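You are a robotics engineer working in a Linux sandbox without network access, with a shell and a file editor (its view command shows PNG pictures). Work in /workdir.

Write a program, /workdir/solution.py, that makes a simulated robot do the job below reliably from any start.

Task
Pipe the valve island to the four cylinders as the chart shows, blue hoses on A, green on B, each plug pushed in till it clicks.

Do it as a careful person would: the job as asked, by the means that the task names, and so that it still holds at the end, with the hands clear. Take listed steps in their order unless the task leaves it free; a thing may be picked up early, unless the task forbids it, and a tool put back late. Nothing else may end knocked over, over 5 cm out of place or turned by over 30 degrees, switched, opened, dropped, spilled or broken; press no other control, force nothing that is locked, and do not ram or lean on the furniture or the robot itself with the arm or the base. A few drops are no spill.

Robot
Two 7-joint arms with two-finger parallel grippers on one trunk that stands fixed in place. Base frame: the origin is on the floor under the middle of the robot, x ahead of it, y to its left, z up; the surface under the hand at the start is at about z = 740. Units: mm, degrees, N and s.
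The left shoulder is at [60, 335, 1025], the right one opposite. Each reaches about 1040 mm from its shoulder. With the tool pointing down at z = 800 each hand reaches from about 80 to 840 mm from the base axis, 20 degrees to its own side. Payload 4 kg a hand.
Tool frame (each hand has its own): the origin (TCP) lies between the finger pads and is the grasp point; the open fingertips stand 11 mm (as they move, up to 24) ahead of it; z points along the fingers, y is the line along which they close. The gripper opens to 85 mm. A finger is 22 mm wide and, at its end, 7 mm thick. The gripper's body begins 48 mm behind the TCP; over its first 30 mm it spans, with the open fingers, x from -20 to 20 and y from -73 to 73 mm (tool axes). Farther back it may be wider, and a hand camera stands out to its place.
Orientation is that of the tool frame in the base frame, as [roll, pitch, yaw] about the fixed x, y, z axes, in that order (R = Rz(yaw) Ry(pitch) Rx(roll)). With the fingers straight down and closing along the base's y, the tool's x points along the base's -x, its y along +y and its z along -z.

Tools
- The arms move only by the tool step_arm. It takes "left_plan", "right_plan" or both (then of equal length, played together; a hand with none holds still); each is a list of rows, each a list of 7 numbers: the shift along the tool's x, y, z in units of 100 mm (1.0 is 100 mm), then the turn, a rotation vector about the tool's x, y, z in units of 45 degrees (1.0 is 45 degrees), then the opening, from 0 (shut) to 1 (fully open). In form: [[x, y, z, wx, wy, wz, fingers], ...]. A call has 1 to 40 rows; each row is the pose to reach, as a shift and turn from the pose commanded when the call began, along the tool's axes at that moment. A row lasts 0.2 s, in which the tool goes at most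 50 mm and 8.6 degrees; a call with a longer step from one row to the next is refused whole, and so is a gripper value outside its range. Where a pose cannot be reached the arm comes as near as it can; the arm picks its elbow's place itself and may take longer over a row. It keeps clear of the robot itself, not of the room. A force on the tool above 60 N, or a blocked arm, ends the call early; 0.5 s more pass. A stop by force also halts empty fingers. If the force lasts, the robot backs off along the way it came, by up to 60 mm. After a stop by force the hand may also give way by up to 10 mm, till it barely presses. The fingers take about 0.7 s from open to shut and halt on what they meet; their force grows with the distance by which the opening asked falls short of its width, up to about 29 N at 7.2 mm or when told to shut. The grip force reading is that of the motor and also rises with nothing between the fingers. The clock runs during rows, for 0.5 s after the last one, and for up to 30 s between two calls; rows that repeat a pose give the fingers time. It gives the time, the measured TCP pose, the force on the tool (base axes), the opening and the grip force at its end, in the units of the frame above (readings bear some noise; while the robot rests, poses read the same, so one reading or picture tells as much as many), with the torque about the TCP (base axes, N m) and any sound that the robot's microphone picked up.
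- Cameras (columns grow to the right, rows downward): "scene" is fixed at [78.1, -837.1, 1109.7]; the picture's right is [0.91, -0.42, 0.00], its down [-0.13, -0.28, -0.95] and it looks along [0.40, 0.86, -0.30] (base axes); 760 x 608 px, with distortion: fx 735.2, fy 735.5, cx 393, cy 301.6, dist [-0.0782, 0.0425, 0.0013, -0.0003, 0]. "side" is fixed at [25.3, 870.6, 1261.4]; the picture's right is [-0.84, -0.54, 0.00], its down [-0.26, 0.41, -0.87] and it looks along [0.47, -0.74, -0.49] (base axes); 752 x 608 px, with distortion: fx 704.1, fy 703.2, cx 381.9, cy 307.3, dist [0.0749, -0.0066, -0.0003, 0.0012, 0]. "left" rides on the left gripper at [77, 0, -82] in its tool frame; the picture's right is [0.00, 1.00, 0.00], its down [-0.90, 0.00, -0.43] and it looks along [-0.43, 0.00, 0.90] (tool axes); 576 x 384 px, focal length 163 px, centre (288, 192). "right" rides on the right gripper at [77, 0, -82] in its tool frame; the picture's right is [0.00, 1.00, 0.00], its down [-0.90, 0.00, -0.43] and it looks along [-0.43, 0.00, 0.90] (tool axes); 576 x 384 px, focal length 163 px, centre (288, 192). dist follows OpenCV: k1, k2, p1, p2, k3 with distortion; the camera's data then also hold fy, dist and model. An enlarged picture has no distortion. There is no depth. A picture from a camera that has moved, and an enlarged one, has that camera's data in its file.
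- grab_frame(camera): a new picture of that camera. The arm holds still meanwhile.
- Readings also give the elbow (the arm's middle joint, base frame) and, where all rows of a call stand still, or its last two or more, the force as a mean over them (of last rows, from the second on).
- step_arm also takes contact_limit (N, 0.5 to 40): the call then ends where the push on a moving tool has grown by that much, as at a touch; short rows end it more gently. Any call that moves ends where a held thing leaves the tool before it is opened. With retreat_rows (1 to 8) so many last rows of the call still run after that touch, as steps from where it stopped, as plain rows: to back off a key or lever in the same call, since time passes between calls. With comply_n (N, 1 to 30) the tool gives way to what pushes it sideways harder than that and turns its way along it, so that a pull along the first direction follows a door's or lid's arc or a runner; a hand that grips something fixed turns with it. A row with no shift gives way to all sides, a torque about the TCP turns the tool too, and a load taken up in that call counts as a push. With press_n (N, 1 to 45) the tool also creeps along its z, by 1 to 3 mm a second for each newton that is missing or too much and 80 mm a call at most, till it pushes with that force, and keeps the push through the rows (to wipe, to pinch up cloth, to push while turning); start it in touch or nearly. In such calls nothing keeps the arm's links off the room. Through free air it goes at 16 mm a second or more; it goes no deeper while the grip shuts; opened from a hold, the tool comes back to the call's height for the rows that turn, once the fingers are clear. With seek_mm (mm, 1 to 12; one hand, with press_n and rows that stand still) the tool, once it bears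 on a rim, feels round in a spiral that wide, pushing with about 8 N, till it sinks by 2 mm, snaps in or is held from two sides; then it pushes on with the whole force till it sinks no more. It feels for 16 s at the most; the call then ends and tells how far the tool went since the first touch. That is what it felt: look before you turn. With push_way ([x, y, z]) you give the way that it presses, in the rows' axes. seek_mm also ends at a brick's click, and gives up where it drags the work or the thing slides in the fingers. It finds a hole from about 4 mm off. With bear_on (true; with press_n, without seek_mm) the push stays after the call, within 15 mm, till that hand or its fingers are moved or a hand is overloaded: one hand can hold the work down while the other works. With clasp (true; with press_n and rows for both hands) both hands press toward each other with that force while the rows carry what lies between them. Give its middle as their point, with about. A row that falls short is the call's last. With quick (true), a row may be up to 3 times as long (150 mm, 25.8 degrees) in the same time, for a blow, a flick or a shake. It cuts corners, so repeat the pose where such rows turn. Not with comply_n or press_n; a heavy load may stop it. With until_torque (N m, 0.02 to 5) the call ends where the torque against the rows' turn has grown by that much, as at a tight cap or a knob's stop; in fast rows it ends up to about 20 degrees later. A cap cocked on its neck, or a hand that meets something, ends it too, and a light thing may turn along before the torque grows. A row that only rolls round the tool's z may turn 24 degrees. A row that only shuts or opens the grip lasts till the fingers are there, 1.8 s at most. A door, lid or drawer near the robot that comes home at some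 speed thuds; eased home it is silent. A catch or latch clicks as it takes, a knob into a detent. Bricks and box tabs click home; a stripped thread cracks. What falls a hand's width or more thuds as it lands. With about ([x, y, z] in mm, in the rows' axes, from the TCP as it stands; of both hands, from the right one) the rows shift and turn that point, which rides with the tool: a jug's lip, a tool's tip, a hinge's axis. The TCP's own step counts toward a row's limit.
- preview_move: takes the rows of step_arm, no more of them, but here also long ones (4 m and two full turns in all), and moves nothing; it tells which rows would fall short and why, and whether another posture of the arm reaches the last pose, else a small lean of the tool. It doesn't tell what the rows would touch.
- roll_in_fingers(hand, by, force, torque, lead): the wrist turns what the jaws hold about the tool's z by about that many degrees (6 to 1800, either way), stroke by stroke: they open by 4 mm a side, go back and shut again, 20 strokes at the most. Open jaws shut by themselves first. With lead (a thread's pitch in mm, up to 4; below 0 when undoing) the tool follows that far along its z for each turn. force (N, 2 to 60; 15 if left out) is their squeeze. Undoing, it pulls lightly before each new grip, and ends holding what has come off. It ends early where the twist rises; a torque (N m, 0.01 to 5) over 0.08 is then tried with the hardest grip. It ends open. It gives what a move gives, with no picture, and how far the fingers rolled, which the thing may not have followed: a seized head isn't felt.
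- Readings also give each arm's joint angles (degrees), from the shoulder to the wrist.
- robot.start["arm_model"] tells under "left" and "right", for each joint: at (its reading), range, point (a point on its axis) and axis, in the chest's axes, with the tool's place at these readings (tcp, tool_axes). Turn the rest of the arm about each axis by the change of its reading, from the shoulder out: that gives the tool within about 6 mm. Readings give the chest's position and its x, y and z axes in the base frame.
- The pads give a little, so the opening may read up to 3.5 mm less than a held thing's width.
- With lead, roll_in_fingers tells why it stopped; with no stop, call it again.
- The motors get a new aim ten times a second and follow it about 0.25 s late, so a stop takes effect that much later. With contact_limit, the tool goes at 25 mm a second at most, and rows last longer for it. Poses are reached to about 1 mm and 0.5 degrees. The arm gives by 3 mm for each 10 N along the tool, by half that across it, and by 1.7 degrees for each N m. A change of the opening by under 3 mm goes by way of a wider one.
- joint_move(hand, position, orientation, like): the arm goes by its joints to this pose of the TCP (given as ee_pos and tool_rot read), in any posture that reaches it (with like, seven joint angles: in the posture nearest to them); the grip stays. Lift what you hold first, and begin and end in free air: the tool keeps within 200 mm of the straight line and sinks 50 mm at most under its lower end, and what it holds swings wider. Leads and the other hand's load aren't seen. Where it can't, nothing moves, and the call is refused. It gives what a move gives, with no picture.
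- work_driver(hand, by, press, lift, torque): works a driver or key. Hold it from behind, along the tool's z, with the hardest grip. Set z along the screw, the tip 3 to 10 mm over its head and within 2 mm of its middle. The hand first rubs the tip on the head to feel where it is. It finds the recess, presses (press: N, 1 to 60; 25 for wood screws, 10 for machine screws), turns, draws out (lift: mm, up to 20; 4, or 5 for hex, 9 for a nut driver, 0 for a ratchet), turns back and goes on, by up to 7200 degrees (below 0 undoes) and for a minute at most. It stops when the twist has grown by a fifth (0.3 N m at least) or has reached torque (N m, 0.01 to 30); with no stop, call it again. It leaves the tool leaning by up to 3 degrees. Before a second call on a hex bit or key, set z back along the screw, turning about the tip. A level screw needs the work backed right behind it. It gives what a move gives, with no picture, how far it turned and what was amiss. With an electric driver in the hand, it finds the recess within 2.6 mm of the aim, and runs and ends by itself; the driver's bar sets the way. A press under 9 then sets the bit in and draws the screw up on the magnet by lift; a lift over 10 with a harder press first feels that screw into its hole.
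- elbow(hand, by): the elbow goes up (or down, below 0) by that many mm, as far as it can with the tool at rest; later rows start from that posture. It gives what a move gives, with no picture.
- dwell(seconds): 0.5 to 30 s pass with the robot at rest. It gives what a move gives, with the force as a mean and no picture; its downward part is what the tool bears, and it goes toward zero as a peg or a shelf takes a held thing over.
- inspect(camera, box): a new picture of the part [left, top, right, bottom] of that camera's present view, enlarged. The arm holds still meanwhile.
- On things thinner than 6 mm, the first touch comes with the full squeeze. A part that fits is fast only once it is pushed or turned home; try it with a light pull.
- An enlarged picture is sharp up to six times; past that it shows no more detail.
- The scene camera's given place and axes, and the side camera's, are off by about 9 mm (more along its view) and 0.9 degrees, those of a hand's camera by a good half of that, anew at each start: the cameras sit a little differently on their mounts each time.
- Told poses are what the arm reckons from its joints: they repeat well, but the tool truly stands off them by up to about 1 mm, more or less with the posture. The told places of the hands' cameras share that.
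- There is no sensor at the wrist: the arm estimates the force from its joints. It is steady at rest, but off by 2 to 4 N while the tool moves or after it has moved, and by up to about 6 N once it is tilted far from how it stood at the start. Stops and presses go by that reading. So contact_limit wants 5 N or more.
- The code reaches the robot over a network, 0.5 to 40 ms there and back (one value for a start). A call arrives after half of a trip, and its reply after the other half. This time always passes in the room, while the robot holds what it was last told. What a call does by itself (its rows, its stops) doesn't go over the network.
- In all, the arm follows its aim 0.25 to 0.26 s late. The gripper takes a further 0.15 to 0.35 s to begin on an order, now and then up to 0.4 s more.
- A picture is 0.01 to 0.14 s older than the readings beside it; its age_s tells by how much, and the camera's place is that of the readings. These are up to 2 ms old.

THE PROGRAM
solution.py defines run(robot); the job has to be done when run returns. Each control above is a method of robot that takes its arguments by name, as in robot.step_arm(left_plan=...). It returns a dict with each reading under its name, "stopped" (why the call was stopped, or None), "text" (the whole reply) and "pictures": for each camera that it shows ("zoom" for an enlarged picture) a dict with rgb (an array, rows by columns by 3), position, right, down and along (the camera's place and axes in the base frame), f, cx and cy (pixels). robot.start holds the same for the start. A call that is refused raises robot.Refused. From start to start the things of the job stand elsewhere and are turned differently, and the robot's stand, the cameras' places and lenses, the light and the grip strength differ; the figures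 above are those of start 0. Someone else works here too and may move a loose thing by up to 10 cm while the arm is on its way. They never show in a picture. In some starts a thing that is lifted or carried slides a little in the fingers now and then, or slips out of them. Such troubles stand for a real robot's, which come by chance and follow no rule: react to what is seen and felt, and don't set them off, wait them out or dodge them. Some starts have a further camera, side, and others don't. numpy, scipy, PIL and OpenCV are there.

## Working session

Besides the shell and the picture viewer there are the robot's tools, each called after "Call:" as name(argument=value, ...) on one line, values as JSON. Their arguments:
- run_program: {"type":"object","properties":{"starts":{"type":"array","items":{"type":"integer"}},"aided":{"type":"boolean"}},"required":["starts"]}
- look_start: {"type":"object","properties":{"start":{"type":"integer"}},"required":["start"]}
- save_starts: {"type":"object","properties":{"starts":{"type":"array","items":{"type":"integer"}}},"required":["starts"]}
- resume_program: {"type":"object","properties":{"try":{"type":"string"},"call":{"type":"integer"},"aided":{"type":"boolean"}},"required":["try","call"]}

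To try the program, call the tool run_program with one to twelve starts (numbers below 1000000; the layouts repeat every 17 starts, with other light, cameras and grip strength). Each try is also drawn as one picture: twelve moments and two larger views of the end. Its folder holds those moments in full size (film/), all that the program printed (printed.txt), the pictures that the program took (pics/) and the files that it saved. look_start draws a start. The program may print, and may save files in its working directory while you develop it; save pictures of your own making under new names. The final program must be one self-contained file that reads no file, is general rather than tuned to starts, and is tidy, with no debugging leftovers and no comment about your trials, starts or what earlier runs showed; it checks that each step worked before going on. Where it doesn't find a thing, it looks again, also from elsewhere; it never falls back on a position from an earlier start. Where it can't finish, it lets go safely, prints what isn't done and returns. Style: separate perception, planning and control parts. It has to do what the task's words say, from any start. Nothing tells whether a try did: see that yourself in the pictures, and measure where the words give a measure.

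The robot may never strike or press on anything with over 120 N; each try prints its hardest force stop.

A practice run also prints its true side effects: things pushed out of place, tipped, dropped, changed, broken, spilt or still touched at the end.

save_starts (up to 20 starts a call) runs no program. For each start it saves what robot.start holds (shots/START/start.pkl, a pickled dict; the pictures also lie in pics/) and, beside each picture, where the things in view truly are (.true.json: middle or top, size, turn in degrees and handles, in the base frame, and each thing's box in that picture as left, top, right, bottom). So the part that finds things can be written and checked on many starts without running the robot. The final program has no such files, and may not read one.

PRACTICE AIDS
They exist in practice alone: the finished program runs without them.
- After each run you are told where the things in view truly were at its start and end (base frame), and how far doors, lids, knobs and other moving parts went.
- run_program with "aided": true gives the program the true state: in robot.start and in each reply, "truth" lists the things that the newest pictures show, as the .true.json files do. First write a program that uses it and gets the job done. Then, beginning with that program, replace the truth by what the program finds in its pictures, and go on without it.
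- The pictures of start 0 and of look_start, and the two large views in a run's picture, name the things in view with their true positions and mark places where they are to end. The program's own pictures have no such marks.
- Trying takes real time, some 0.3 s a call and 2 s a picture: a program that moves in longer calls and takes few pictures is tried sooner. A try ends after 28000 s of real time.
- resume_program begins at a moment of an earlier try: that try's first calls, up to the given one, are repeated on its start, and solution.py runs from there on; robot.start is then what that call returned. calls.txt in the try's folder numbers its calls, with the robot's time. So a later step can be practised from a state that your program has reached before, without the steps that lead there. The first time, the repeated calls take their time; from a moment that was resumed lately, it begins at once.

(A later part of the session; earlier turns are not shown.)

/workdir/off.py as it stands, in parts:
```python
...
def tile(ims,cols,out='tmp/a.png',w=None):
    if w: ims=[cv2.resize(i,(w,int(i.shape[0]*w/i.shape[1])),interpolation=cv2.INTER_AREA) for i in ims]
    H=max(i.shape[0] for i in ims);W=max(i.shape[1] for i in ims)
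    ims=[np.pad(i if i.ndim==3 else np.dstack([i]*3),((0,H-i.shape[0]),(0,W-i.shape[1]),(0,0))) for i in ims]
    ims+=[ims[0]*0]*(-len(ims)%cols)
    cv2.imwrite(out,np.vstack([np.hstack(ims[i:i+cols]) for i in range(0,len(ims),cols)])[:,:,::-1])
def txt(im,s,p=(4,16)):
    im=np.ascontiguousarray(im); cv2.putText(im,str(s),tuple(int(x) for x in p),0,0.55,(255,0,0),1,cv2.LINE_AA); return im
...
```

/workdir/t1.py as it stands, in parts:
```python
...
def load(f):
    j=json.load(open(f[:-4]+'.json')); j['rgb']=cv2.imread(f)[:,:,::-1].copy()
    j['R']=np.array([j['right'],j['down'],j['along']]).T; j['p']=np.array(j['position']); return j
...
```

Call:
run_program(starts=[1003,1004,1005,1006,1007,1008,1009,1010,1011,1012,1013,1014])

```text
start 1003: the program ran to its end; ended at 918 s after 631 calls; force stops 0; side effects: none; picture: runs/020_start1003/film.png
truly, at the start (base frame, mm): blue air hose middle [398.0, 330.0, 743.0]; blue hose plug middle [399.0, 514.0, 747.0], turned 3.0 degrees; blue hose plug middle [346.0, 153.0, 747.0], turned -14.0 degrees; green air hose middle [389.0, 310.0, 745.0]; green hose plug middle [334.0, 488.0, 747.0], turned 16.0 degrees; green hose plug middle [411.0, 125.0, 747.0], turned 8.0 degrees; blue air hose middle [448.0, 266.0, 743.0]; blue hose plug middle [436.0, 453.0, 747.0], turned 0.0 degrees; blue hose plug middle [436.0, 80.0, 747.0], turned 0.0 degrees; green air hose middle [519.0, 251.0, 743.0]; green hose plug middle [541.0, 436.0, 747.0], turned -18.0 degrees; green hose plug middle [483.0, 67.0, 747.0], turned -9.0 degrees; blue air hose middle [318.0, -58.0, 743.0]; blue hose plug middle [289.0, 127.0, 747.0], turned 3.0 degrees; blue hose plug middle [326.0, -245.0, 747.0], turned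 6.0 degrees; green air hose middle [371.0, -146.0, 743.0]
truly, at the end (base frame, mm): blue air hose middle [426.0, 194.0, 776.0]; blue hose plug middle [526.0, 243.0, 786.0], turned -90.0 degrees; blue hose plug middle [526.0, 145.0, 786.0], turned 90.0 degrees; green air hose middle [428.0, 168.0, 773.0]; green hose plug middle [526.0, 213.0, 786.0], turned -90.0 degrees; green hose plug middle [526.0, 115.0, 786.0], turned 92.0 degrees; blue air hose middle [450.0, 207.0, 772.0]; blue hose plug middle [526.0, 330.0, 786.0], turned -90.0 degrees; blue hose plug middle [526.0, 85.0, 786.0], turned 90.0 degrees; green air hose middle [450.0, 178.0, 771.0]; green hose plug middle [526.0, 300.0, 786.0], turned -90.0 degrees; green hose plug middle [526.0, 55.0, 786.0], turned 89.0 degrees; blue air hose middle [427.0, -83.0, 773.0]; blue hose plug middle [526.0, -35.0, 786.0], turned -91.0 degrees; blue hose plug middle [526.0, -133.0, 786.0], turned 90.0 degrees; green air hose middle [427.0, -113.0, 771.0]

start 1004: the program ran to its end; ended at 887 s after 605 calls; force stops 0; side effects: none; picture: runs/020_start1004/film.png
truly, at the start (base frame, mm): blue air hose middle [406.0, 288.0, 743.0]; blue hose plug middle [381.0, 473.0, 747.0], turned 4.0 degrees; blue hose plug middle [408.0, 101.0, 747.0], turned 4.0 degrees; green air hose middle [465.0, 251.0, 743.0]; green hose plug middle [454.0, 437.0, 747.0], turned 0.0 degrees; green hose plug middle [452.0, 64.0, 747.0], turned 0.0 degrees; blue air hose middle [497.0, 312.0, 743.0]; blue hose plug middle [483.0, 499.0, 747.0], turned 0.0 degrees; blue hose plug middle [486.0, 126.0, 747.0], turned 0.0 degrees; green air hose middle [565.0, 266.0, 743.0]; green hose plug middle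 [584.0, 452.0, 747.0], turned -10.0 degrees; green hose plug middle [522.0, 84.0, 747.0], turned -9.0 degrees; blue air hose middle [543.0, -263.0, 743.0]; blue hose plug middle [561.0, -78.0, 747.0], turned -11.0 degrees; blue hose plug middle [497.0, -443.0, 747.0], turned -12.0 degrees; green air hose middle [579.0, -129.0, 743.0]
truly, at the end (base frame, mm): blue air hose middle [477.0, 194.0, 772.0]; blue hose plug middle [576.0, 243.0, 786.0], turned -90.0 degrees; blue hose plug middle [576.0, 145.0, 786.0], turned 91.0 degrees; green air hose middle [477.0, 165.0, 770.0]; green hose plug middle [576.0, 213.0, 786.0], turned -89.0 degrees; green hose plug middle [576.0, 115.0, 786.0], turned 91.0 degrees; blue air hose middle [500.0, 207.0, 771.0]; blue hose plug middle [576.0, 330.0, 786.0], turned -90.0 degrees; blue hose plug middle [576.0, 85.0, 786.0], turned 91.0 degrees; green air hose middle [499.0, 177.0, 773.0]; green hose plug middle [575.0, 300.0, 786.0], turned -89.0 degrees; green hose plug middle [576.0, 55.0, 786.0], turned 90.0 degrees; blue air hose middle [500.0, -97.0, 773.0]; blue hose plug middle [576.0, 25.0, 786.0], turned -89.0 degrees; blue hose plug middle [576.0, -220.0, 786.0], turned 90.0 degrees; green air hose middle [479.0, -114.0, 764.0]

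start 1005: the program ran to its end; ended at 842 s after 594 calls; force stops 0; side effects: none; picture: runs/020_start1005/film.png
truly, at the start (base frame, mm): blue air hose middle [450.0, 245.0, 743.0]; blue hose plug middle [420.0, 429.0, 747.0], turned 6.0 degrees; blue hose plug middle [456.0, 58.0, 747.0], turned 6.0 degrees; green air hose middle [408.0, 125.0, 743.0]; green hose plug middle [396.0, 311.0, 747.0], turned 0.0 degrees; green hose plug middle [395.0, -62.0, 747.0], turned 0.0 degrees; blue air hose middle [616.0, 267.0, 743.0]; blue hose plug middle [596.0, 453.0, 747.0], turned 0.0 degrees; blue hose plug middle [626.0, 79.0, 747.0], turned 7.0 degrees; green air hose middle [603.0, 229.0, 745.0]; green hose plug middle [669.0, 405.0, 747.0], turned -34.0 degrees; green hose plug middle [571.0, 45.0, 747.0], turned 6.0 degrees; blue air hose middle [426.0, -137.0, 745.0]; blue hose plug middle [385.0, 46.0, 747.0], turned 11.0 degrees; blue hose plug middle [448.0, -323.0, 747.0], turned 12.0 degrees; green air hose middle [495.0, -259.0, 743.0]
truly, at the end (base frame, mm): blue air hose middle [528.0, 146.0, 769.0]; blue hose plug middle [626.0, 194.0, 786.0], turned -91.0 degrees; blue hose plug middle [626.0, 95.0, 786.0], turned 90.0 degrees; green air hose middle [527.0, 116.0, 771.0]; green hose plug middle [626.0, 163.0, 786.0], turned -90.0 degrees; green hose plug middle [626.0, 65.0, 786.0], turned 90.0 degrees; blue air hose middle [550.0, 157.0, 772.0]; blue hose plug middle [626.0, 280.0, 786.0], turned -90.0 degrees; blue hose plug middle [626.0, 35.0, 786.0], turned 89.0 degrees; green air hose middle [602.0, 112.0, 803.0]; green hose plug middle [626.0, 250.0, 786.0], turned -90.0 degrees; green hose plug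 middle [626.0, 5.0, 786.0], turned 91.0 degrees; blue air hose middle [529.0, -133.0, 769.0]; blue hose plug middle [626.0, -85.0, 786.0], turned -90.0 degrees; blue hose plug middle [626.0, -183.0, 786.0], turned 89.0 degrees; green air hose middle [527.0, -164.0, 768.0]

start 1006: the program ran to its end; ended at 773 s after 544 calls; force stops 0; side effects: none; picture: runs/020_start1006/film.png
truly, at the start (base frame, mm): blue air hose middle [343.0, 209.0, 745.0]; blue hose plug middle [327.0, 392.0, 747.0], turned 6.0 degrees; blue hose plug middle [308.0, 27.0, 747.0], turned -11.0 degrees; green air hose middle [327.0, 111.0, 743.0]; green hose plug middle [289.0, 292.0, 747.0], turned 8.0 degrees; green hose plug middle [319.0, -73.0, 747.0], turned -6.0 degrees; blue air hose middle [406.0, 226.0, 743.0]; blue hose plug middle [372.0, 410.0, 747.0], turned 7.0 degrees; blue hose plug middle [417.0, 39.0, 747.0], turned 7.0 degrees; green air hose middle [465.0, 238.0, 743.0]; green hose plug middle [419.0, 420.0, 747.0], turned 10.0 degrees; green hose plug middle [487.0, 53.0, 747.0], turned 10.0 degrees; blue air hose middle [338.0, -249.0, 743.0]; blue hose plug middle [335.0, -62.0, 747.0], turned -4.0 degrees; blue hose plug middle [318.0, -435.0, 747.0], turned -3.0 degrees; green air hose middle [379.0, -190.0, 743.0]
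truly, at the end (base frame, mm): blue air hose middle [427.0, 146.0, 773.0]; blue hose plug middle [526.0, 193.0, 786.0], turned -90.0 degrees; blue hose plug middle [526.0, 95.0, 786.0], turned 90.0 degrees; green air hose middle [427.0, 108.0, 787.0]; green hose plug middle [526.0, 163.0, 786.0], turned -91.0 degrees; green hose plug middle [526.0, 65.0, 786.0], turned 93.0 degrees; blue air hose middle [450.0, 157.0, 774.0]; blue hose plug middle [526.0, 280.0, 786.0], turned -90.0 degrees; blue hose plug middle [526.0, 35.0, 786.0], turned 90.0 degrees; green air hose middle [450.0, 128.0, 772.0]; green hose plug middle [526.0, 250.0, 786.0], turned -90.0 degrees; green hose plug middle [526.0, 5.0, 786.0], turned 90.0 degrees; blue air hose middle [426.0, -134.0, 775.0]; blue hose plug middle [526.0, -85.0, 786.0], turned -90.0 degrees; blue hose plug middle [526.0, -183.0, 786.0], turned 90.0 degrees; green air hose middle [427.0, -163.0, 773.0]

start 1007: the program ran to its end; ended at 774 s after 535 calls; force stops 0; side effects: none; picture: runs/020_start1007/film.png
truly, at the start (base frame, mm): blue air hose middle [394.0, 332.0, 743.0]; blue hose plug middle [399.0, 519.0, 747.0], turned -6.0 degrees; blue hose plug middle [366.0, 148.0, 747.0], turned -5.0 degrees; green air hose middle [348.0, 246.0, 743.0]; green hose plug middle [349.0, 430.0, 747.0], turned 1.0 degrees; green hose plug middle [297.0, 69.0, 747.0], turned -16.0 degrees; blue air hose middle [443.0, 249.0, 743.0]; blue hose plug middle [440.0, 435.0, 747.0], turned -3.0 degrees; blue hose plug middle [422.0, 63.0, 747.0], turned -3.0 degrees; green air hose middle [524.0, 275.0, 743.0]; green hose plug middle [523.0, 462.0, 747.0], turned -4.0 degrees; green hose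 plug middle [500.0, 90.0, 747.0], turned -4.0 degrees; blue air hose middle [384.0, -120.0, 743.0]; blue hose plug middle [376.0, 67.0, 747.0], turned -1.0 degrees; blue hose plug middle [368.0, -306.0, 747.0], turned -1.0 degrees; green air hose middle [500.0, -248.0, 745.0]
truly, at the end (base frame, mm): blue air hose middle [427.0, 195.0, 769.0]; blue hose plug middle [526.0, 243.0, 786.0], turned -90.0 degrees; blue hose plug middle [526.0, 145.0, 786.0], turned 91.0 degrees; green air hose middle [427.0, 166.0, 772.0]; green hose plug middle [526.0, 213.0, 786.0], turned -89.0 degrees; green hose plug middle [526.0, 115.0, 786.0], turned 91.0 degrees; blue air hose middle [450.0, 207.0, 773.0]; blue hose plug middle [526.0, 330.0, 786.0], turned -90.0 degrees; blue hose plug middle [526.0, 85.0, 786.0], turned 90.0 degrees; green air hose middle [450.0, 177.0, 771.0]; green hose plug middle [526.0, 300.0, 786.0], turned -90.0 degrees; green hose plug middle [526.0, 55.0, 786.0], turned 89.0 degrees; blue air hose middle [427.0, -84.0, 771.0]; blue hose plug middle [526.0, -35.0, 786.0], turned -91.0 degrees; blue hose plug middle [526.0, -133.0, 786.0], turned 90.0 degrees; green air hose middle [429.0, -114.0, 770.0]

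start 1008: the program ran to its end; ended at 899 s after 643 calls; force stops 0; side effects: none; picture: runs/020_start1008/film.png
truly, at the start (base frame, mm): blue air hose middle [480.0, 157.0, 743.0]; blue hose plug middle [465.0, 344.0, 747.0], turned 1.0 degrees; blue hose plug middle [470.0, -29.0, 747.0], turned 1.0 degrees; green air hose middle [548.0, 219.0, 743.0]; green hose plug middle [557.0, 402.0, 747.0], turned 0.0 degrees; green hose plug middle [485.0, 46.0, 747.0], turned -21.0 degrees; blue air hose middle [588.0, 153.0, 745.0]; blue hose plug middle [547.0, 331.0, 747.0], turned 20.0 degrees; blue hose plug middle [567.0, -30.0, 747.0], turned -9.0 degrees; green air hose middle [660.0, 219.0, 743.0]; green hose plug middle [660.0, 406.0, 747.0], turned -4.0 degrees; green hose plug middle [636.0, 33.0, 747.0], turned -4.0 degrees; blue air hose middle [502.0, -224.0, 743.0]; blue hose plug middle [518.0, -38.0, 747.0], turned -9.0 degrees; blue hose plug middle [462.0, -407.0, 747.0], turned -9.0 degrees; green air hose middle [546.0, -290.0, 743.0]
truly, at the end (base frame, mm): blue air hose middle [577.0, 95.0, 773.0]; blue hose plug middle [676.0, 143.0, 786.0], turned -90.0 degrees; blue hose plug middle [676.0, 45.0, 786.0], turned 90.0 degrees; green air hose middle [577.0, 66.0, 771.0]; green hose plug middle [676.0, 113.0, 786.0], turned -90.0 degrees; green hose plug middle [676.0, 15.0, 786.0], turned 91.0 degrees; blue air hose middle [599.0, 107.0, 774.0]; blue hose plug middle [676.0, 230.0, 786.0], turned -90.0 degrees; blue hose plug middle [676.0, -15.0, 786.0], turned 91.0 degrees; green air hose middle [598.0, 78.0, 772.0]; green hose plug middle [676.0, 200.0, 786.0], turned -88.0 degrees; green hose plug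 middle [675.0, -44.0, 786.0], turned 89.0 degrees; blue air hose middle [576.0, -183.0, 778.0]; blue hose plug middle [676.0, -135.0, 786.0], turned -91.0 degrees; blue hose plug middle [676.0, -233.0, 786.0], turned 90.0 degrees; green air hose middle [576.0, -213.0, 775.0]

start 1009: the program ran to its end; ended at 835 s after 579 calls; force stops 0; side effects: none; picture: runs/020_start1009/film.png
truly, at the start (base frame, mm): blue air hose middle [284.0, 124.0, 743.0]; blue hose plug middle [270.0, 311.0, 747.0], turned 1.0 degrees; blue hose plug middle [274.0, -62.0, 747.0], turned 1.0 degrees; green air hose middle [342.0, 132.0, 743.0]; green hose plug middle [312.0, 316.0, 747.0], turned 6.0 degrees; green hose plug middle [348.0, -55.0, 747.0], turned 6.0 degrees; blue air hose middle [396.0, 123.0, 743.0]; blue hose plug middle [384.0, 310.0, 747.0], turned 0.0 degrees; blue hose plug middle [384.0, -63.0, 747.0], turned 0.0 degrees; green air hose middle [461.0, 115.0, 743.0]; green hose plug middle [443.0, 301.0, 747.0], turned 2.0 degrees; green hose plug middle [454.0, -72.0, 747.0], turned 2.0 degrees; blue air hose middle [309.0, -368.0, 745.0]; blue hose plug middle [361.0, -190.0, 747.0], turned -34.0 degrees; blue hose plug middle [283.0, -555.0, 747.0], turned -1.0 degrees; green air hose middle [305.0, -309.0, 745.0]
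truly, at the end (base frame, mm): blue air hose middle [377.0, 44.0, 773.0]; blue hose plug middle [476.0, 93.0, 786.0], turned -89.0 degrees; blue hose plug middle [476.0, -5.0, 786.0], turned 91.0 degrees; green air hose middle [377.0, 15.0, 771.0]; green hose plug middle [476.0, 63.0, 786.0], turned -89.0 degrees; green hose plug middle [476.0, -35.0, 786.0], turned 91.0 degrees; blue air hose middle [400.0, 56.0, 774.0]; blue hose plug middle [476.0, 180.0, 786.0], turned -89.0 degrees; blue hose plug middle [476.0, -65.0, 786.0], turned 90.0 degrees; green air hose middle [400.0, 28.0, 771.0]; green hose plug middle [476.0, 150.0, 786.0], turned -88.0 degrees; green hose plug middle [476.0, -94.0, 786.0], turned 88.0 degrees; blue air hose middle [378.0, -246.0, 773.0]; blue hose plug middle [476.0, -185.0, 786.0], turned -90.0 degrees; blue hose plug middle [476.0, -283.0, 786.0], turned 91.0 degrees; green air hose middle [377.0, -261.0, 775.0]

start 1010: the program ran to its end; ended at 988 s after 683 calls; force stops 0; side effects: none; picture: runs/020_start1010/film.png
truly, at the start (base frame, mm): blue air hose middle [539.0, 340.0, 743.0]; blue hose plug middle [535.0, 526.0, 747.0], turned -2.0 degrees; blue hose plug middle [519.0, 154.0, 747.0], turned -2.0 degrees; green air hose middle [505.0, 278.0, 743.0]; green hose plug middle [509.0, 464.0, 747.0], turned -5.0 degrees; green hose plug middle [477.0, 93.0, 747.0], turned -5.0 degrees; blue air hose middle [589.0, 249.0, 743.0]; blue hose plug middle [568.0, 435.0, 747.0], turned 3.0 degrees; blue hose plug middle [587.0, 62.0, 747.0], turned 3.0 degrees; green air hose middle [656.0, 301.0, 743.0]; green hose plug middle [652.0, 488.0, 747.0], turned -2.0 degrees; green hose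 plug middle [636.0, 115.0, 747.0], turned -2.0 degrees; blue air hose middle [504.0, -219.0, 743.0]; blue hose plug middle [488.0, -33.0, 747.0], turned 1.0 degrees; blue hose plug middle [496.0, -406.0, 747.0], turned 1.0 degrees; green air hose middle [595.0, -262.0, 743.0]
truly, at the end (base frame, mm): blue air hose middle [576.0, 197.0, 770.0]; blue hose plug middle [675.0, 244.0, 786.0], turned -92.0 degrees; blue hose plug middle [675.0, 145.0, 786.0], turned 90.0 degrees; green air hose middle [576.0, 167.0, 773.0]; green hose plug middle [676.0, 214.0, 786.0], turned -91.0 degrees; green hose plug middle [675.0, 115.0, 786.0], turned 90.0 degrees; blue air hose middle [599.0, 207.0, 774.0]; blue hose plug middle [676.0, 330.0, 786.0], turned -90.0 degrees; blue hose plug middle [676.0, 85.0, 786.0], turned 89.0 degrees; green air hose middle [599.0, 179.0, 771.0]; green hose plug middle [675.0, 300.0, 786.0], turned -90.0 degrees; green hose plug middle [676.0, 56.0, 786.0], turned 88.0 degrees; blue air hose middle [576.0, -84.0, 773.0]; blue hose plug middle [675.0, -35.0, 786.0], turned -90.0 degrees; blue hose plug middle [675.0, -133.0, 786.0], turned 90.0 degrees; green air hose middle [600.0, -126.0, 773.0]

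start 1011: the program ran to its end; ended at 772 s after 542 calls; force stops 0; side effects: none; picture: runs/020_start1011/film.png
truly, at the start (base frame, mm): blue air hose middle [330.0, 256.0, 743.0]; blue hose plug middle [292.0, 439.0, 747.0], turned 8.0 degrees; blue hose plug middle [343.0, 69.0, 747.0], turned 8.0 degrees; green air hose middle [446.0, 339.0, 743.0]; green hose plug middle [452.0, 526.0, 747.0], turned -6.0 degrees; green hose plug middle [415.0, 155.0, 747.0], turned -6.0 degrees; blue air hose middle [524.0, 306.0, 743.0]; blue hose plug middle [518.0, 493.0, 747.0], turned -2.0 degrees; blue hose plug middle [506.0, 120.0, 747.0], turned -2.0 degrees; green air hose middle [478.0, 265.0, 743.0]; green hose plug middle [462.0, 452.0, 747.0], turned 2.0 degrees; green hose plug middle [468.0, 78.0, 747.0], turned 1.0 degrees; blue air hose middle [350.0, -219.0, 743.0]; blue hose plug middle [354.0, -32.0, 747.0], turned -5.0 degrees; blue hose plug middle [322.0, -403.0, 747.0], turned -5.0 degrees; green air hose middle [409.0, -153.0, 743.0]
truly, at the end (base frame, mm): blue air hose middle [427.0, 194.0, 772.0]; blue hose plug middle [525.0, 243.0, 786.0], turned -90.0 degrees; blue hose plug middle [526.0, 145.0, 786.0], turned 90.0 degrees; green air hose middle [429.0, 161.0, 772.0]; green hose plug middle [526.0, 213.0, 786.0], turned 91.0 degrees; green hose plug middle [526.0, 115.0, 786.0], turned -89.0 degrees; blue air hose middle [450.0, 207.0, 773.0]; blue hose plug middle [526.0, 330.0, 786.0], turned -90.0 degrees; blue hose plug middle [526.0, 85.0, 786.0], turned 90.0 degrees; green air hose middle [449.0, 178.0, 774.0]; green hose plug middle [526.0, 300.0, 786.0], turned -89.0 degrees; green hose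 plug middle [526.0, 56.0, 786.0], turned 88.0 degrees; blue air hose middle [427.0, -83.0, 771.0]; blue hose plug middle [526.0, -35.0, 786.0], turned -91.0 degrees; blue hose plug middle [526.0, -133.0, 786.0], turned 89.0 degrees; green air hose middle [427.0, -114.0, 768.0]

start 1012: the program ran to its end; ended at 920 s after 623 calls; force stops 0; side effects: none; picture: runs/020_start1012/film.png
truly, at the start (base frame, mm): blue air hose middle [444.0, 383.0, 743.0]; blue hose plug middle [451.0, 568.0, 747.0], turned 1.0 degrees; blue hose plug middle [411.0, 200.0, 747.0], turned -1.0 degrees; green air hose middle [466.0, 312.0, 745.0]; green hose plug middle [412.0, 485.0, 747.0], turned 22.0 degrees; green hose plug middle [443.0, 134.0, 747.0], turned -14.0 degrees; blue air hose middle [574.0, 372.0, 747.0]; blue hose plug middle [566.0, 560.0, 747.0], turned -1.0 degrees; blue hose plug middle [568.0, 183.0, 747.0], turned 7.0 degrees; green air hose middle [553.0, 312.0, 743.0]; green hose plug middle [536.0, 499.0, 747.0], turned -5.0 degrees; green hose plug middle [565.0, 125.0, 747.0], turned 8.0 degrees; blue air hose middle [458.0, -202.0, 743.0]; blue hose plug middle [427.0, -18.0, 747.0], turned 6.0 degrees; blue hose plug middle [466.0, -389.0, 747.0], turned 6.0 degrees; green air hose middle [389.0, -127.0, 743.0]
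truly, at the end (base frame, mm): blue air hose middle [500.0, 257.0, 772.0]; blue hose plug middle [576.0, 380.0, 786.0], turned -91.0 degrees; blue hose plug middle [576.0, 135.0, 786.0], turned 90.0 degrees; green air hose middle [478.0, 214.0, 770.0]; green hose plug middle [576.0, 263.0, 786.0], turned -90.0 degrees; green hose plug middle [576.0, 165.0, 786.0], turned 92.0 degrees; blue air hose middle [478.0, 242.0, 775.0]; blue hose plug middle [576.0, 293.0, 786.0], turned 84.0 degrees; blue hose plug middle [576.0, 195.0, 786.0], turned -88.0 degrees; green air hose middle [500.0, 227.0, 770.0]; green hose plug middle [576.0, 350.0, 786.0], turned -89.0 degrees; green hose plug middle [576.0, 105.0, 786.0], turned 90.0 degrees; blue air hose middle [477.0, -33.0, 770.0]; blue hose plug middle [576.0, 15.0, 786.0], turned -92.0 degrees; blue hose plug middle [576.0, -83.0, 786.0], turned 90.0 degrees; green air hose middle [477.0, -63.0, 771.0]

start 1013: the program ran to its end; ended at 859 s after 596 calls; force stops 0; side effects: none; picture: runs/020_start1013/film.png
truly, at the start (base frame, mm): blue air hose middle [493.0, 184.0, 745.0]; blue hose plug middle [559.0, 359.0, 747.0], turned -34.0 degrees; blue hose plug middle [440.0, 3.0, 747.0], turned -10.0 degrees; green air hose middle [497.0, 249.0, 743.0]; green hose plug middle [449.0, 428.0, 747.0], turned 7.0 degrees; green hose plug middle [523.0, 64.0, 747.0], turned 10.0 degrees; blue air hose middle [575.0, 293.0, 743.0]; blue hose plug middle [557.0, 479.0, 747.0], turned 2.0 degrees; blue hose plug middle [568.0, 106.0, 747.0], turned 2.0 degrees; green air hose middle [673.0, 315.0, 743.0]; green hose plug middle [656.0, 501.0, 747.0], turned 2.0 degrees; green hose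 plug middle [666.0, 128.0, 747.0], turned 2.0 degrees; blue air hose middle [501.0, -124.0, 744.0]; blue hose plug middle [479.0, 61.0, 747.0], turned 3.0 degrees; blue hose plug middle [500.0, -311.0, 747.0], turned 3.0 degrees; green air hose middle [515.0, -198.0, 743.0]
truly, at the end (base frame, mm): blue air hose middle [577.0, 195.0, 771.0]; blue hose plug middle [676.0, 243.0, 786.0], turned -90.0 degrees; blue hose plug middle [676.0, 145.0, 786.0], turned 90.0 degrees; green air hose middle [577.0, 167.0, 773.0]; green hose plug middle [676.0, 214.0, 786.0], turned -91.0 degrees; green hose plug middle [676.0, 115.0, 786.0], turned 90.0 degrees; blue air hose middle [599.0, 208.0, 774.0]; blue hose plug middle [675.0, 330.0, 786.0], turned -90.0 degrees; blue hose plug middle [676.0, 85.0, 786.0], turned 89.0 degrees; green air hose middle [600.0, 177.0, 772.0]; green hose plug middle [675.0, 300.0, 786.0], turned -90.0 degrees; green hose plug middle [676.0, 55.0, 786.0], turned 91.0 degrees; blue air hose middle [577.0, -83.0, 772.0]; blue hose plug middle [676.0, -35.0, 786.0], turned -90.0 degrees; blue hose plug middle [676.0, -133.0, 786.0], turned 90.0 degrees; green air hose middle [577.0, -113.0, 770.0]

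start 1014: the program ran to its end; ended at 864 s after 607 calls; force stops 0; side effects: none; picture: runs/020_start1014/film.png
truly, at the start (base frame, mm): blue air hose middle [434.0, 324.0, 745.0]; blue hose plug middle [401.0, 509.0, 747.0], turned -1.0 degrees; blue hose plug middle [468.0, 139.0, 747.0], turned 15.0 degrees; green air hose middle [317.0, 277.0, 743.0]; green hose plug middle [265.0, 457.0, 747.0], turned 12.0 degrees; green hose plug middle [345.0, 93.0, 747.0], turned 12.0 degrees; blue air hose middle [390.0, 303.0, 743.0]; blue hose plug middle [363.0, 488.0, 747.0], turned 4.0 degrees; blue hose plug middle [392.0, 116.0, 747.0], turned 4.0 degrees; green air hose middle [452.0, 261.0, 743.0]; green hose plug middle [488.0, 444.0, 747.0], turned -24.0 degrees; green hose plug middle [430.0, 74.0, 747.0], turned 2.0 degrees; blue air hose middle [291.0, -177.0, 745.0]; blue hose plug middle [218.0, -11.0, 747.0], turned 28.0 degrees; blue hose plug middle [292.0, -358.0, 747.0], turned -6.0 degrees; green air hose middle [274.0, -83.0, 743.0]
truly, at the end (base frame, mm): blue air hose middle [396.0, 207.0, 775.0]; blue hose plug middle [476.0, 330.0, 786.0], turned 92.0 degrees; blue hose plug middle [476.0, 85.0, 786.0], turned 95.0 degrees; green air hose middle [376.0, 165.0, 775.0]; green hose plug middle [476.0, 213.0, 786.0], turned -90.0 degrees; green hose plug middle [476.0, 115.0, 786.0], turned 91.0 degrees; blue air hose middle [376.0, 196.0, 773.0]; blue hose plug middle [476.0, 244.0, 786.0], turned -92.0 degrees; blue hose plug middle [475.0, 145.0, 786.0], turned 89.0 degrees; green air hose middle [401.0, 180.0, 770.0]; green hose plug middle [476.0, 300.0, 786.0], turned -89.0 degrees; green hose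 plug middle [476.0, 55.0, 786.0], turned 89.0 degrees; blue air hose middle [377.0, -82.0, 770.0]; blue hose plug middle [476.0, -35.0, 786.0], turned -91.0 degrees; blue hose plug middle [476.0, -133.0, 786.0], turned 90.0 degrees; green air hose middle [377.0, -113.0, 772.0]
```

```bash
cd /workdir; wc -c runs/020_*/printed.txt | tail -13 | tr -s ' ' | tr '\n' ';'; echo; tail -12 runs/020_start1005/calls.txt | cut -c1-160; ls runs/020_start1005 runs/020_start1005/film | tr '\n' ' '; ls runs/020_start1005/pics/*.png | tail -8 | xargs -n1 basename | tr '\n' ' '
```

```text
0 runs/020_start1003/printed.txt;0 runs/020_start1004/printed.txt;0 runs/020_start1005/printed.txt;0 runs/020_start1006/printed.txt;0 runs/020_start1007/printed.txt;0 runs/020_start1008/printed.txt;0 runs/020_start1009/printed.txt;0 runs/020_start1010/printed.txt;0 runs/020_start1011/printed.txt;0 runs/020_start1012/printed.txt;0 runs/020_start1013/printed.txt;0 runs/020_start1014/printed.txt;0 total;
583 828.9 s step_arm
584 828.9 s preview_move
585 832.6 s step_arm
586 832.6 s inspect
587 833.0 s preview_move
588 834.9 s step_arm
589 834.9 s inspect
590 836.6 s step_arm
591 836.6 s preview_move
592 840.3 s step_arm
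593 841.7 s step_arm
594 841.7 s preview_move
runs/020_start1005: calls.txt film film.png pics printed.txt solution.py  runs/020_start1005/film: 00_0s.png 01_41s.png 02_82s.png 03_111s.png 04_151s.png 05_215s.png 06_267s.png 07_371s.png 08_458s.png 09_568s.png 10_778s.png 11_842s.png 603_zoom.png 606_zoom.png 612_zoom.png 616_zoom.png 627_zoom.png 630_zoom.png 635_zoom.png 638_zoom.png 
```

View /workdir/runs/020_start1005/film.png

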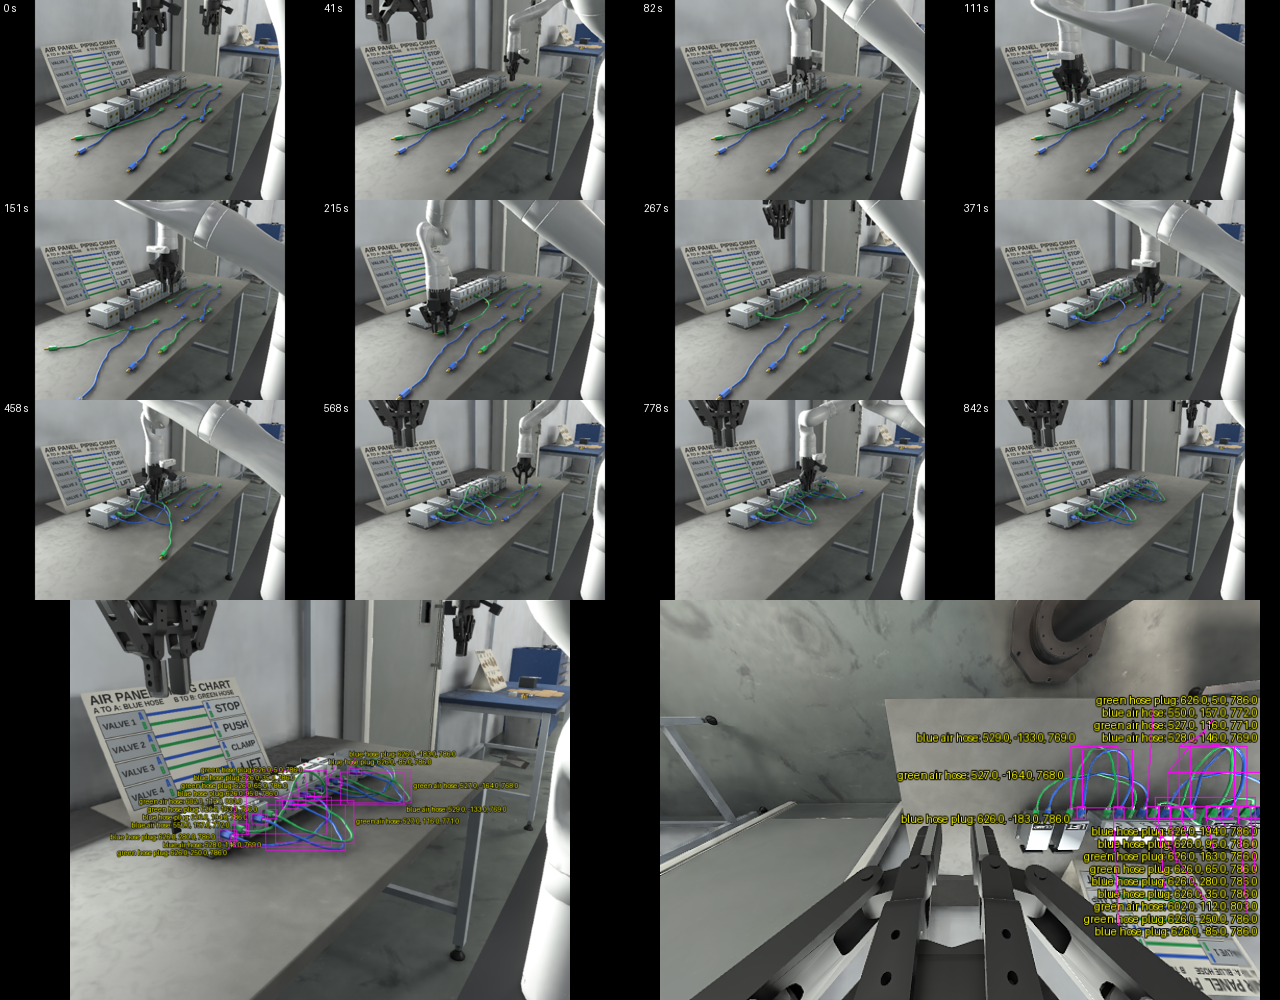

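```bash
cd /workdir && cat runs/020_start1005/pics/638_zoom.json | head -c 400; echo; cat > verify.py <<'E'
# verify.py RUN -> tmp/v0.png, v1.png: per try the last overview and the four closing close-ups
from off import *
import json
rows=[]
for d in sorted(glob.glob('runs/%s_*'%sys.argv[1])):
    P=sorted(glob.glob(d+'/pics/*_zoom.png'),key=lambda p:int(p.split('/')[-1].split('_')[0]))
    J=[json.load(open(p[:-3]+'json')) for p in P]; rd=lambda p:cv2.imread(p)[:,:,::-1]
    wide=[p for p,j in zip(P,J) if abs(j['f']-326)<25][-1]
    last=sorted(zip(P[-4:],J[-4:]),key=lambda x:x[1]['position'][1])
    rows.append(np.hstack([txt(rd(wide)[70:340,130:].copy(),d[5:])]+[cv2.resize(rd(p)[:,40:536],(349,270),interpolation=cv2.INTER_AREA) for p,_ in last]))
for k in range(0,len(rows),6): tile(rows[k:k+6],1,'tmp/v%d.png'%(k//6))
E
python3 verify.py 020
```

```text
{"position": [564.7, 50.5, 1000.8], "right": [-0.0017, 1.0, -0.0007], "down": [0.9035, 0.0018, 0.4286], "along": [0.4286, 0.0002, -0.9035], "f": 652.4, "cx": 288.0, "cy": 320.0, "age_s": 0.097}
```

View /workdir/tmp/v0.png

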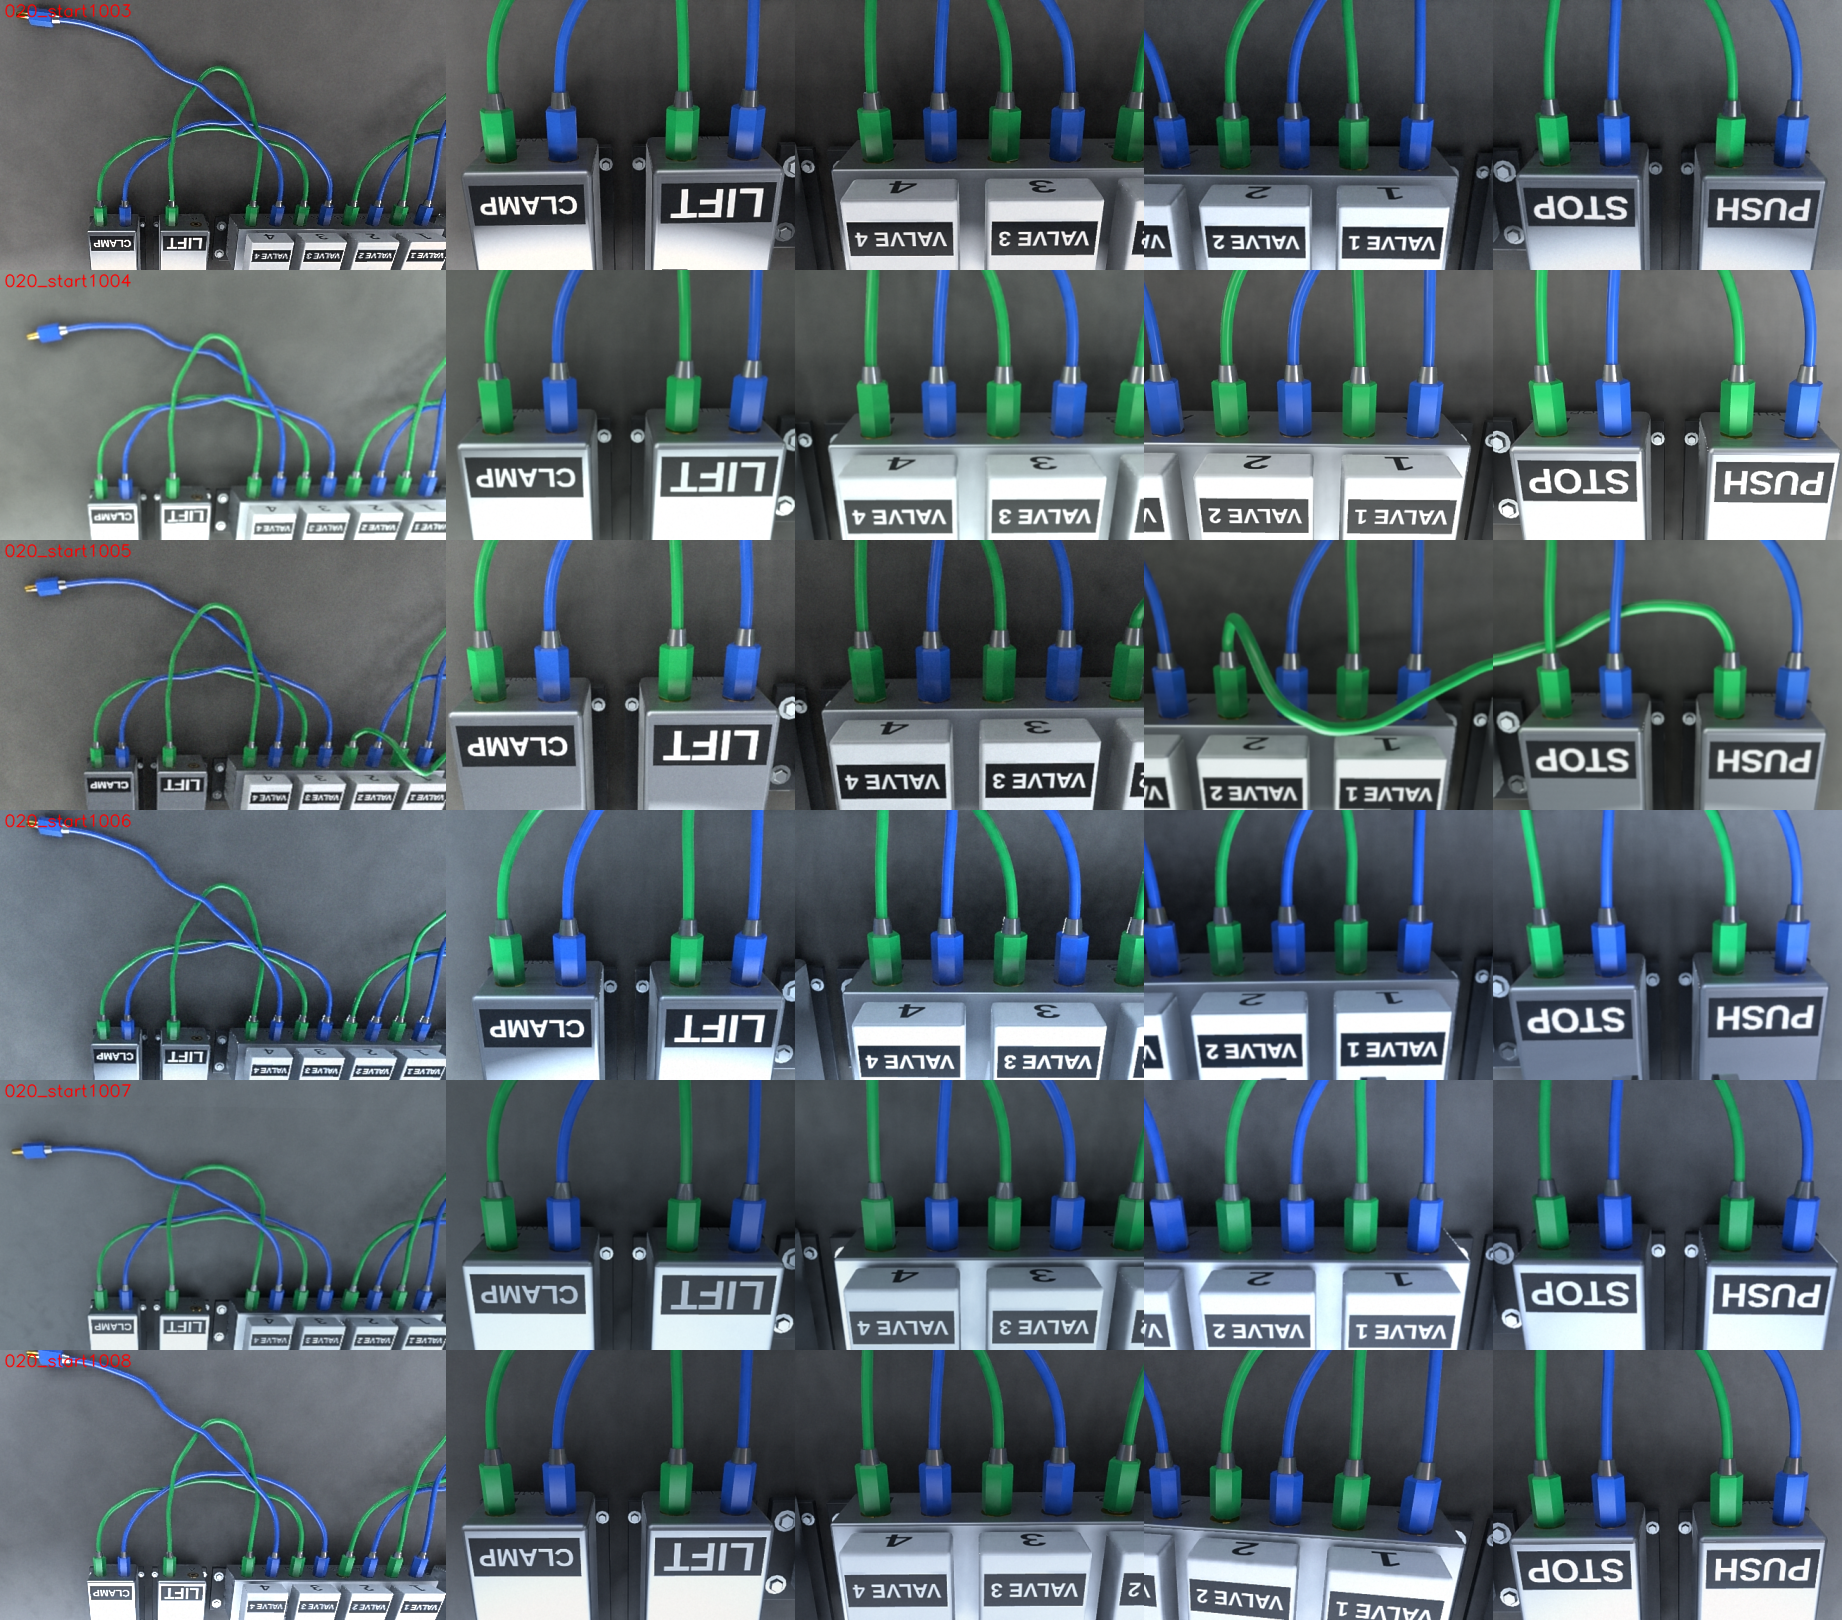

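View /workdir/tmp/v1.png

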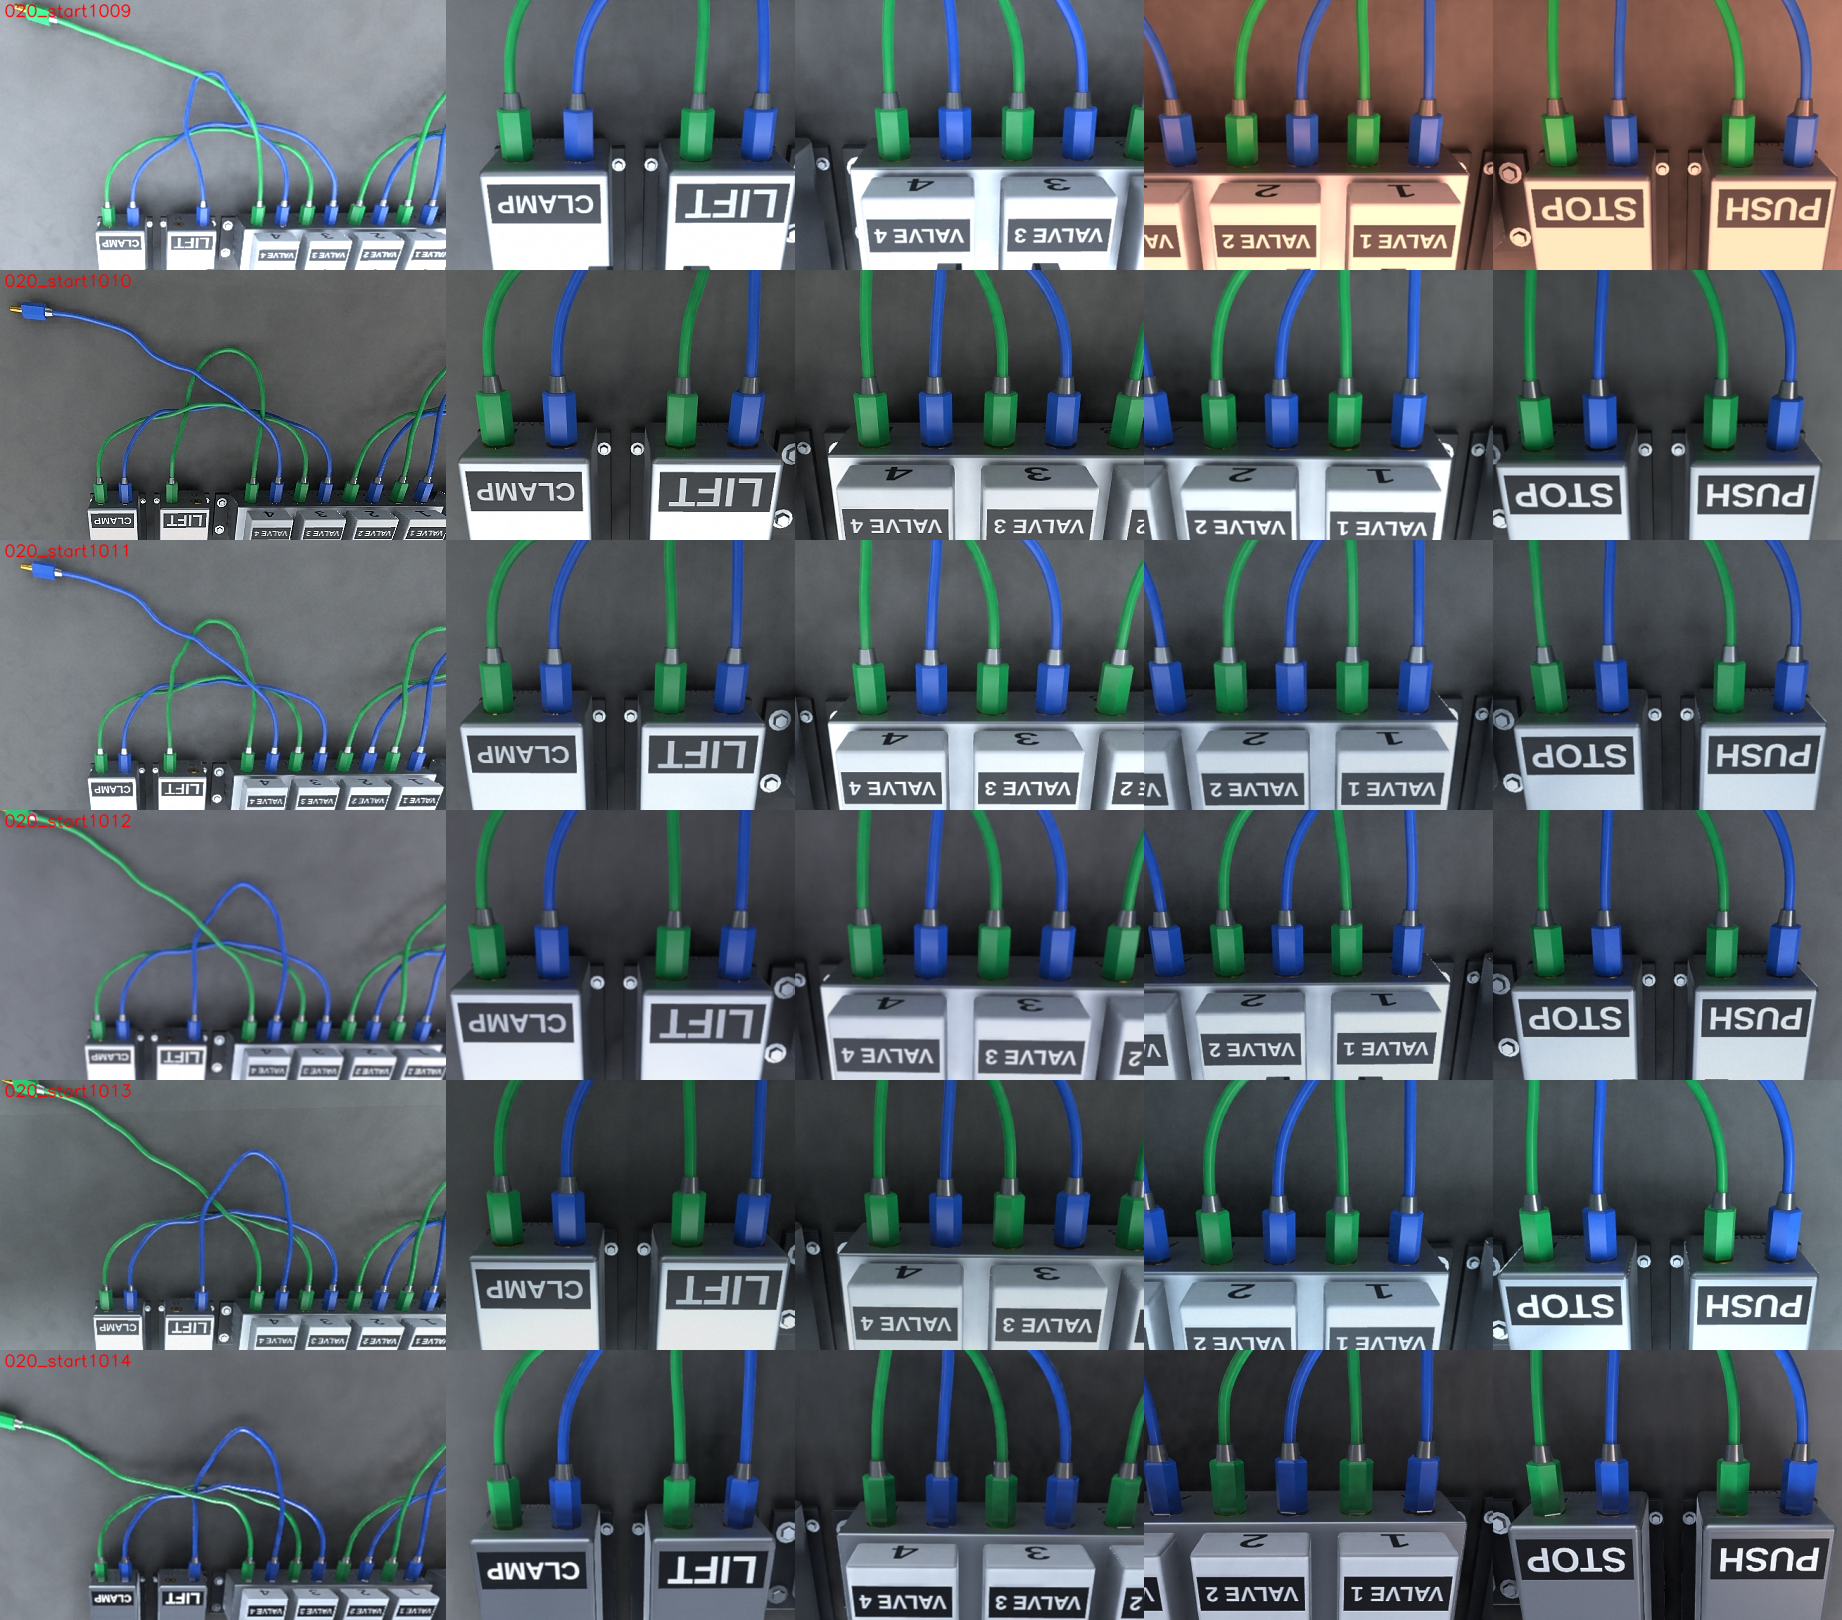

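```bash
cd /workdir; cat runs/020_*/calls.txt | cut -d' ' -f4- | sort | uniq -c | sort -rn | head; ls shots | wc -l; df -h /workdir | tail -1
```

```text
   4323 step_arm
   1416 inspect
   1392 preview_move
     27 joint_move
     24 grab_frame
17
/dev/vda        252G  6.1G   76G   8% /
```

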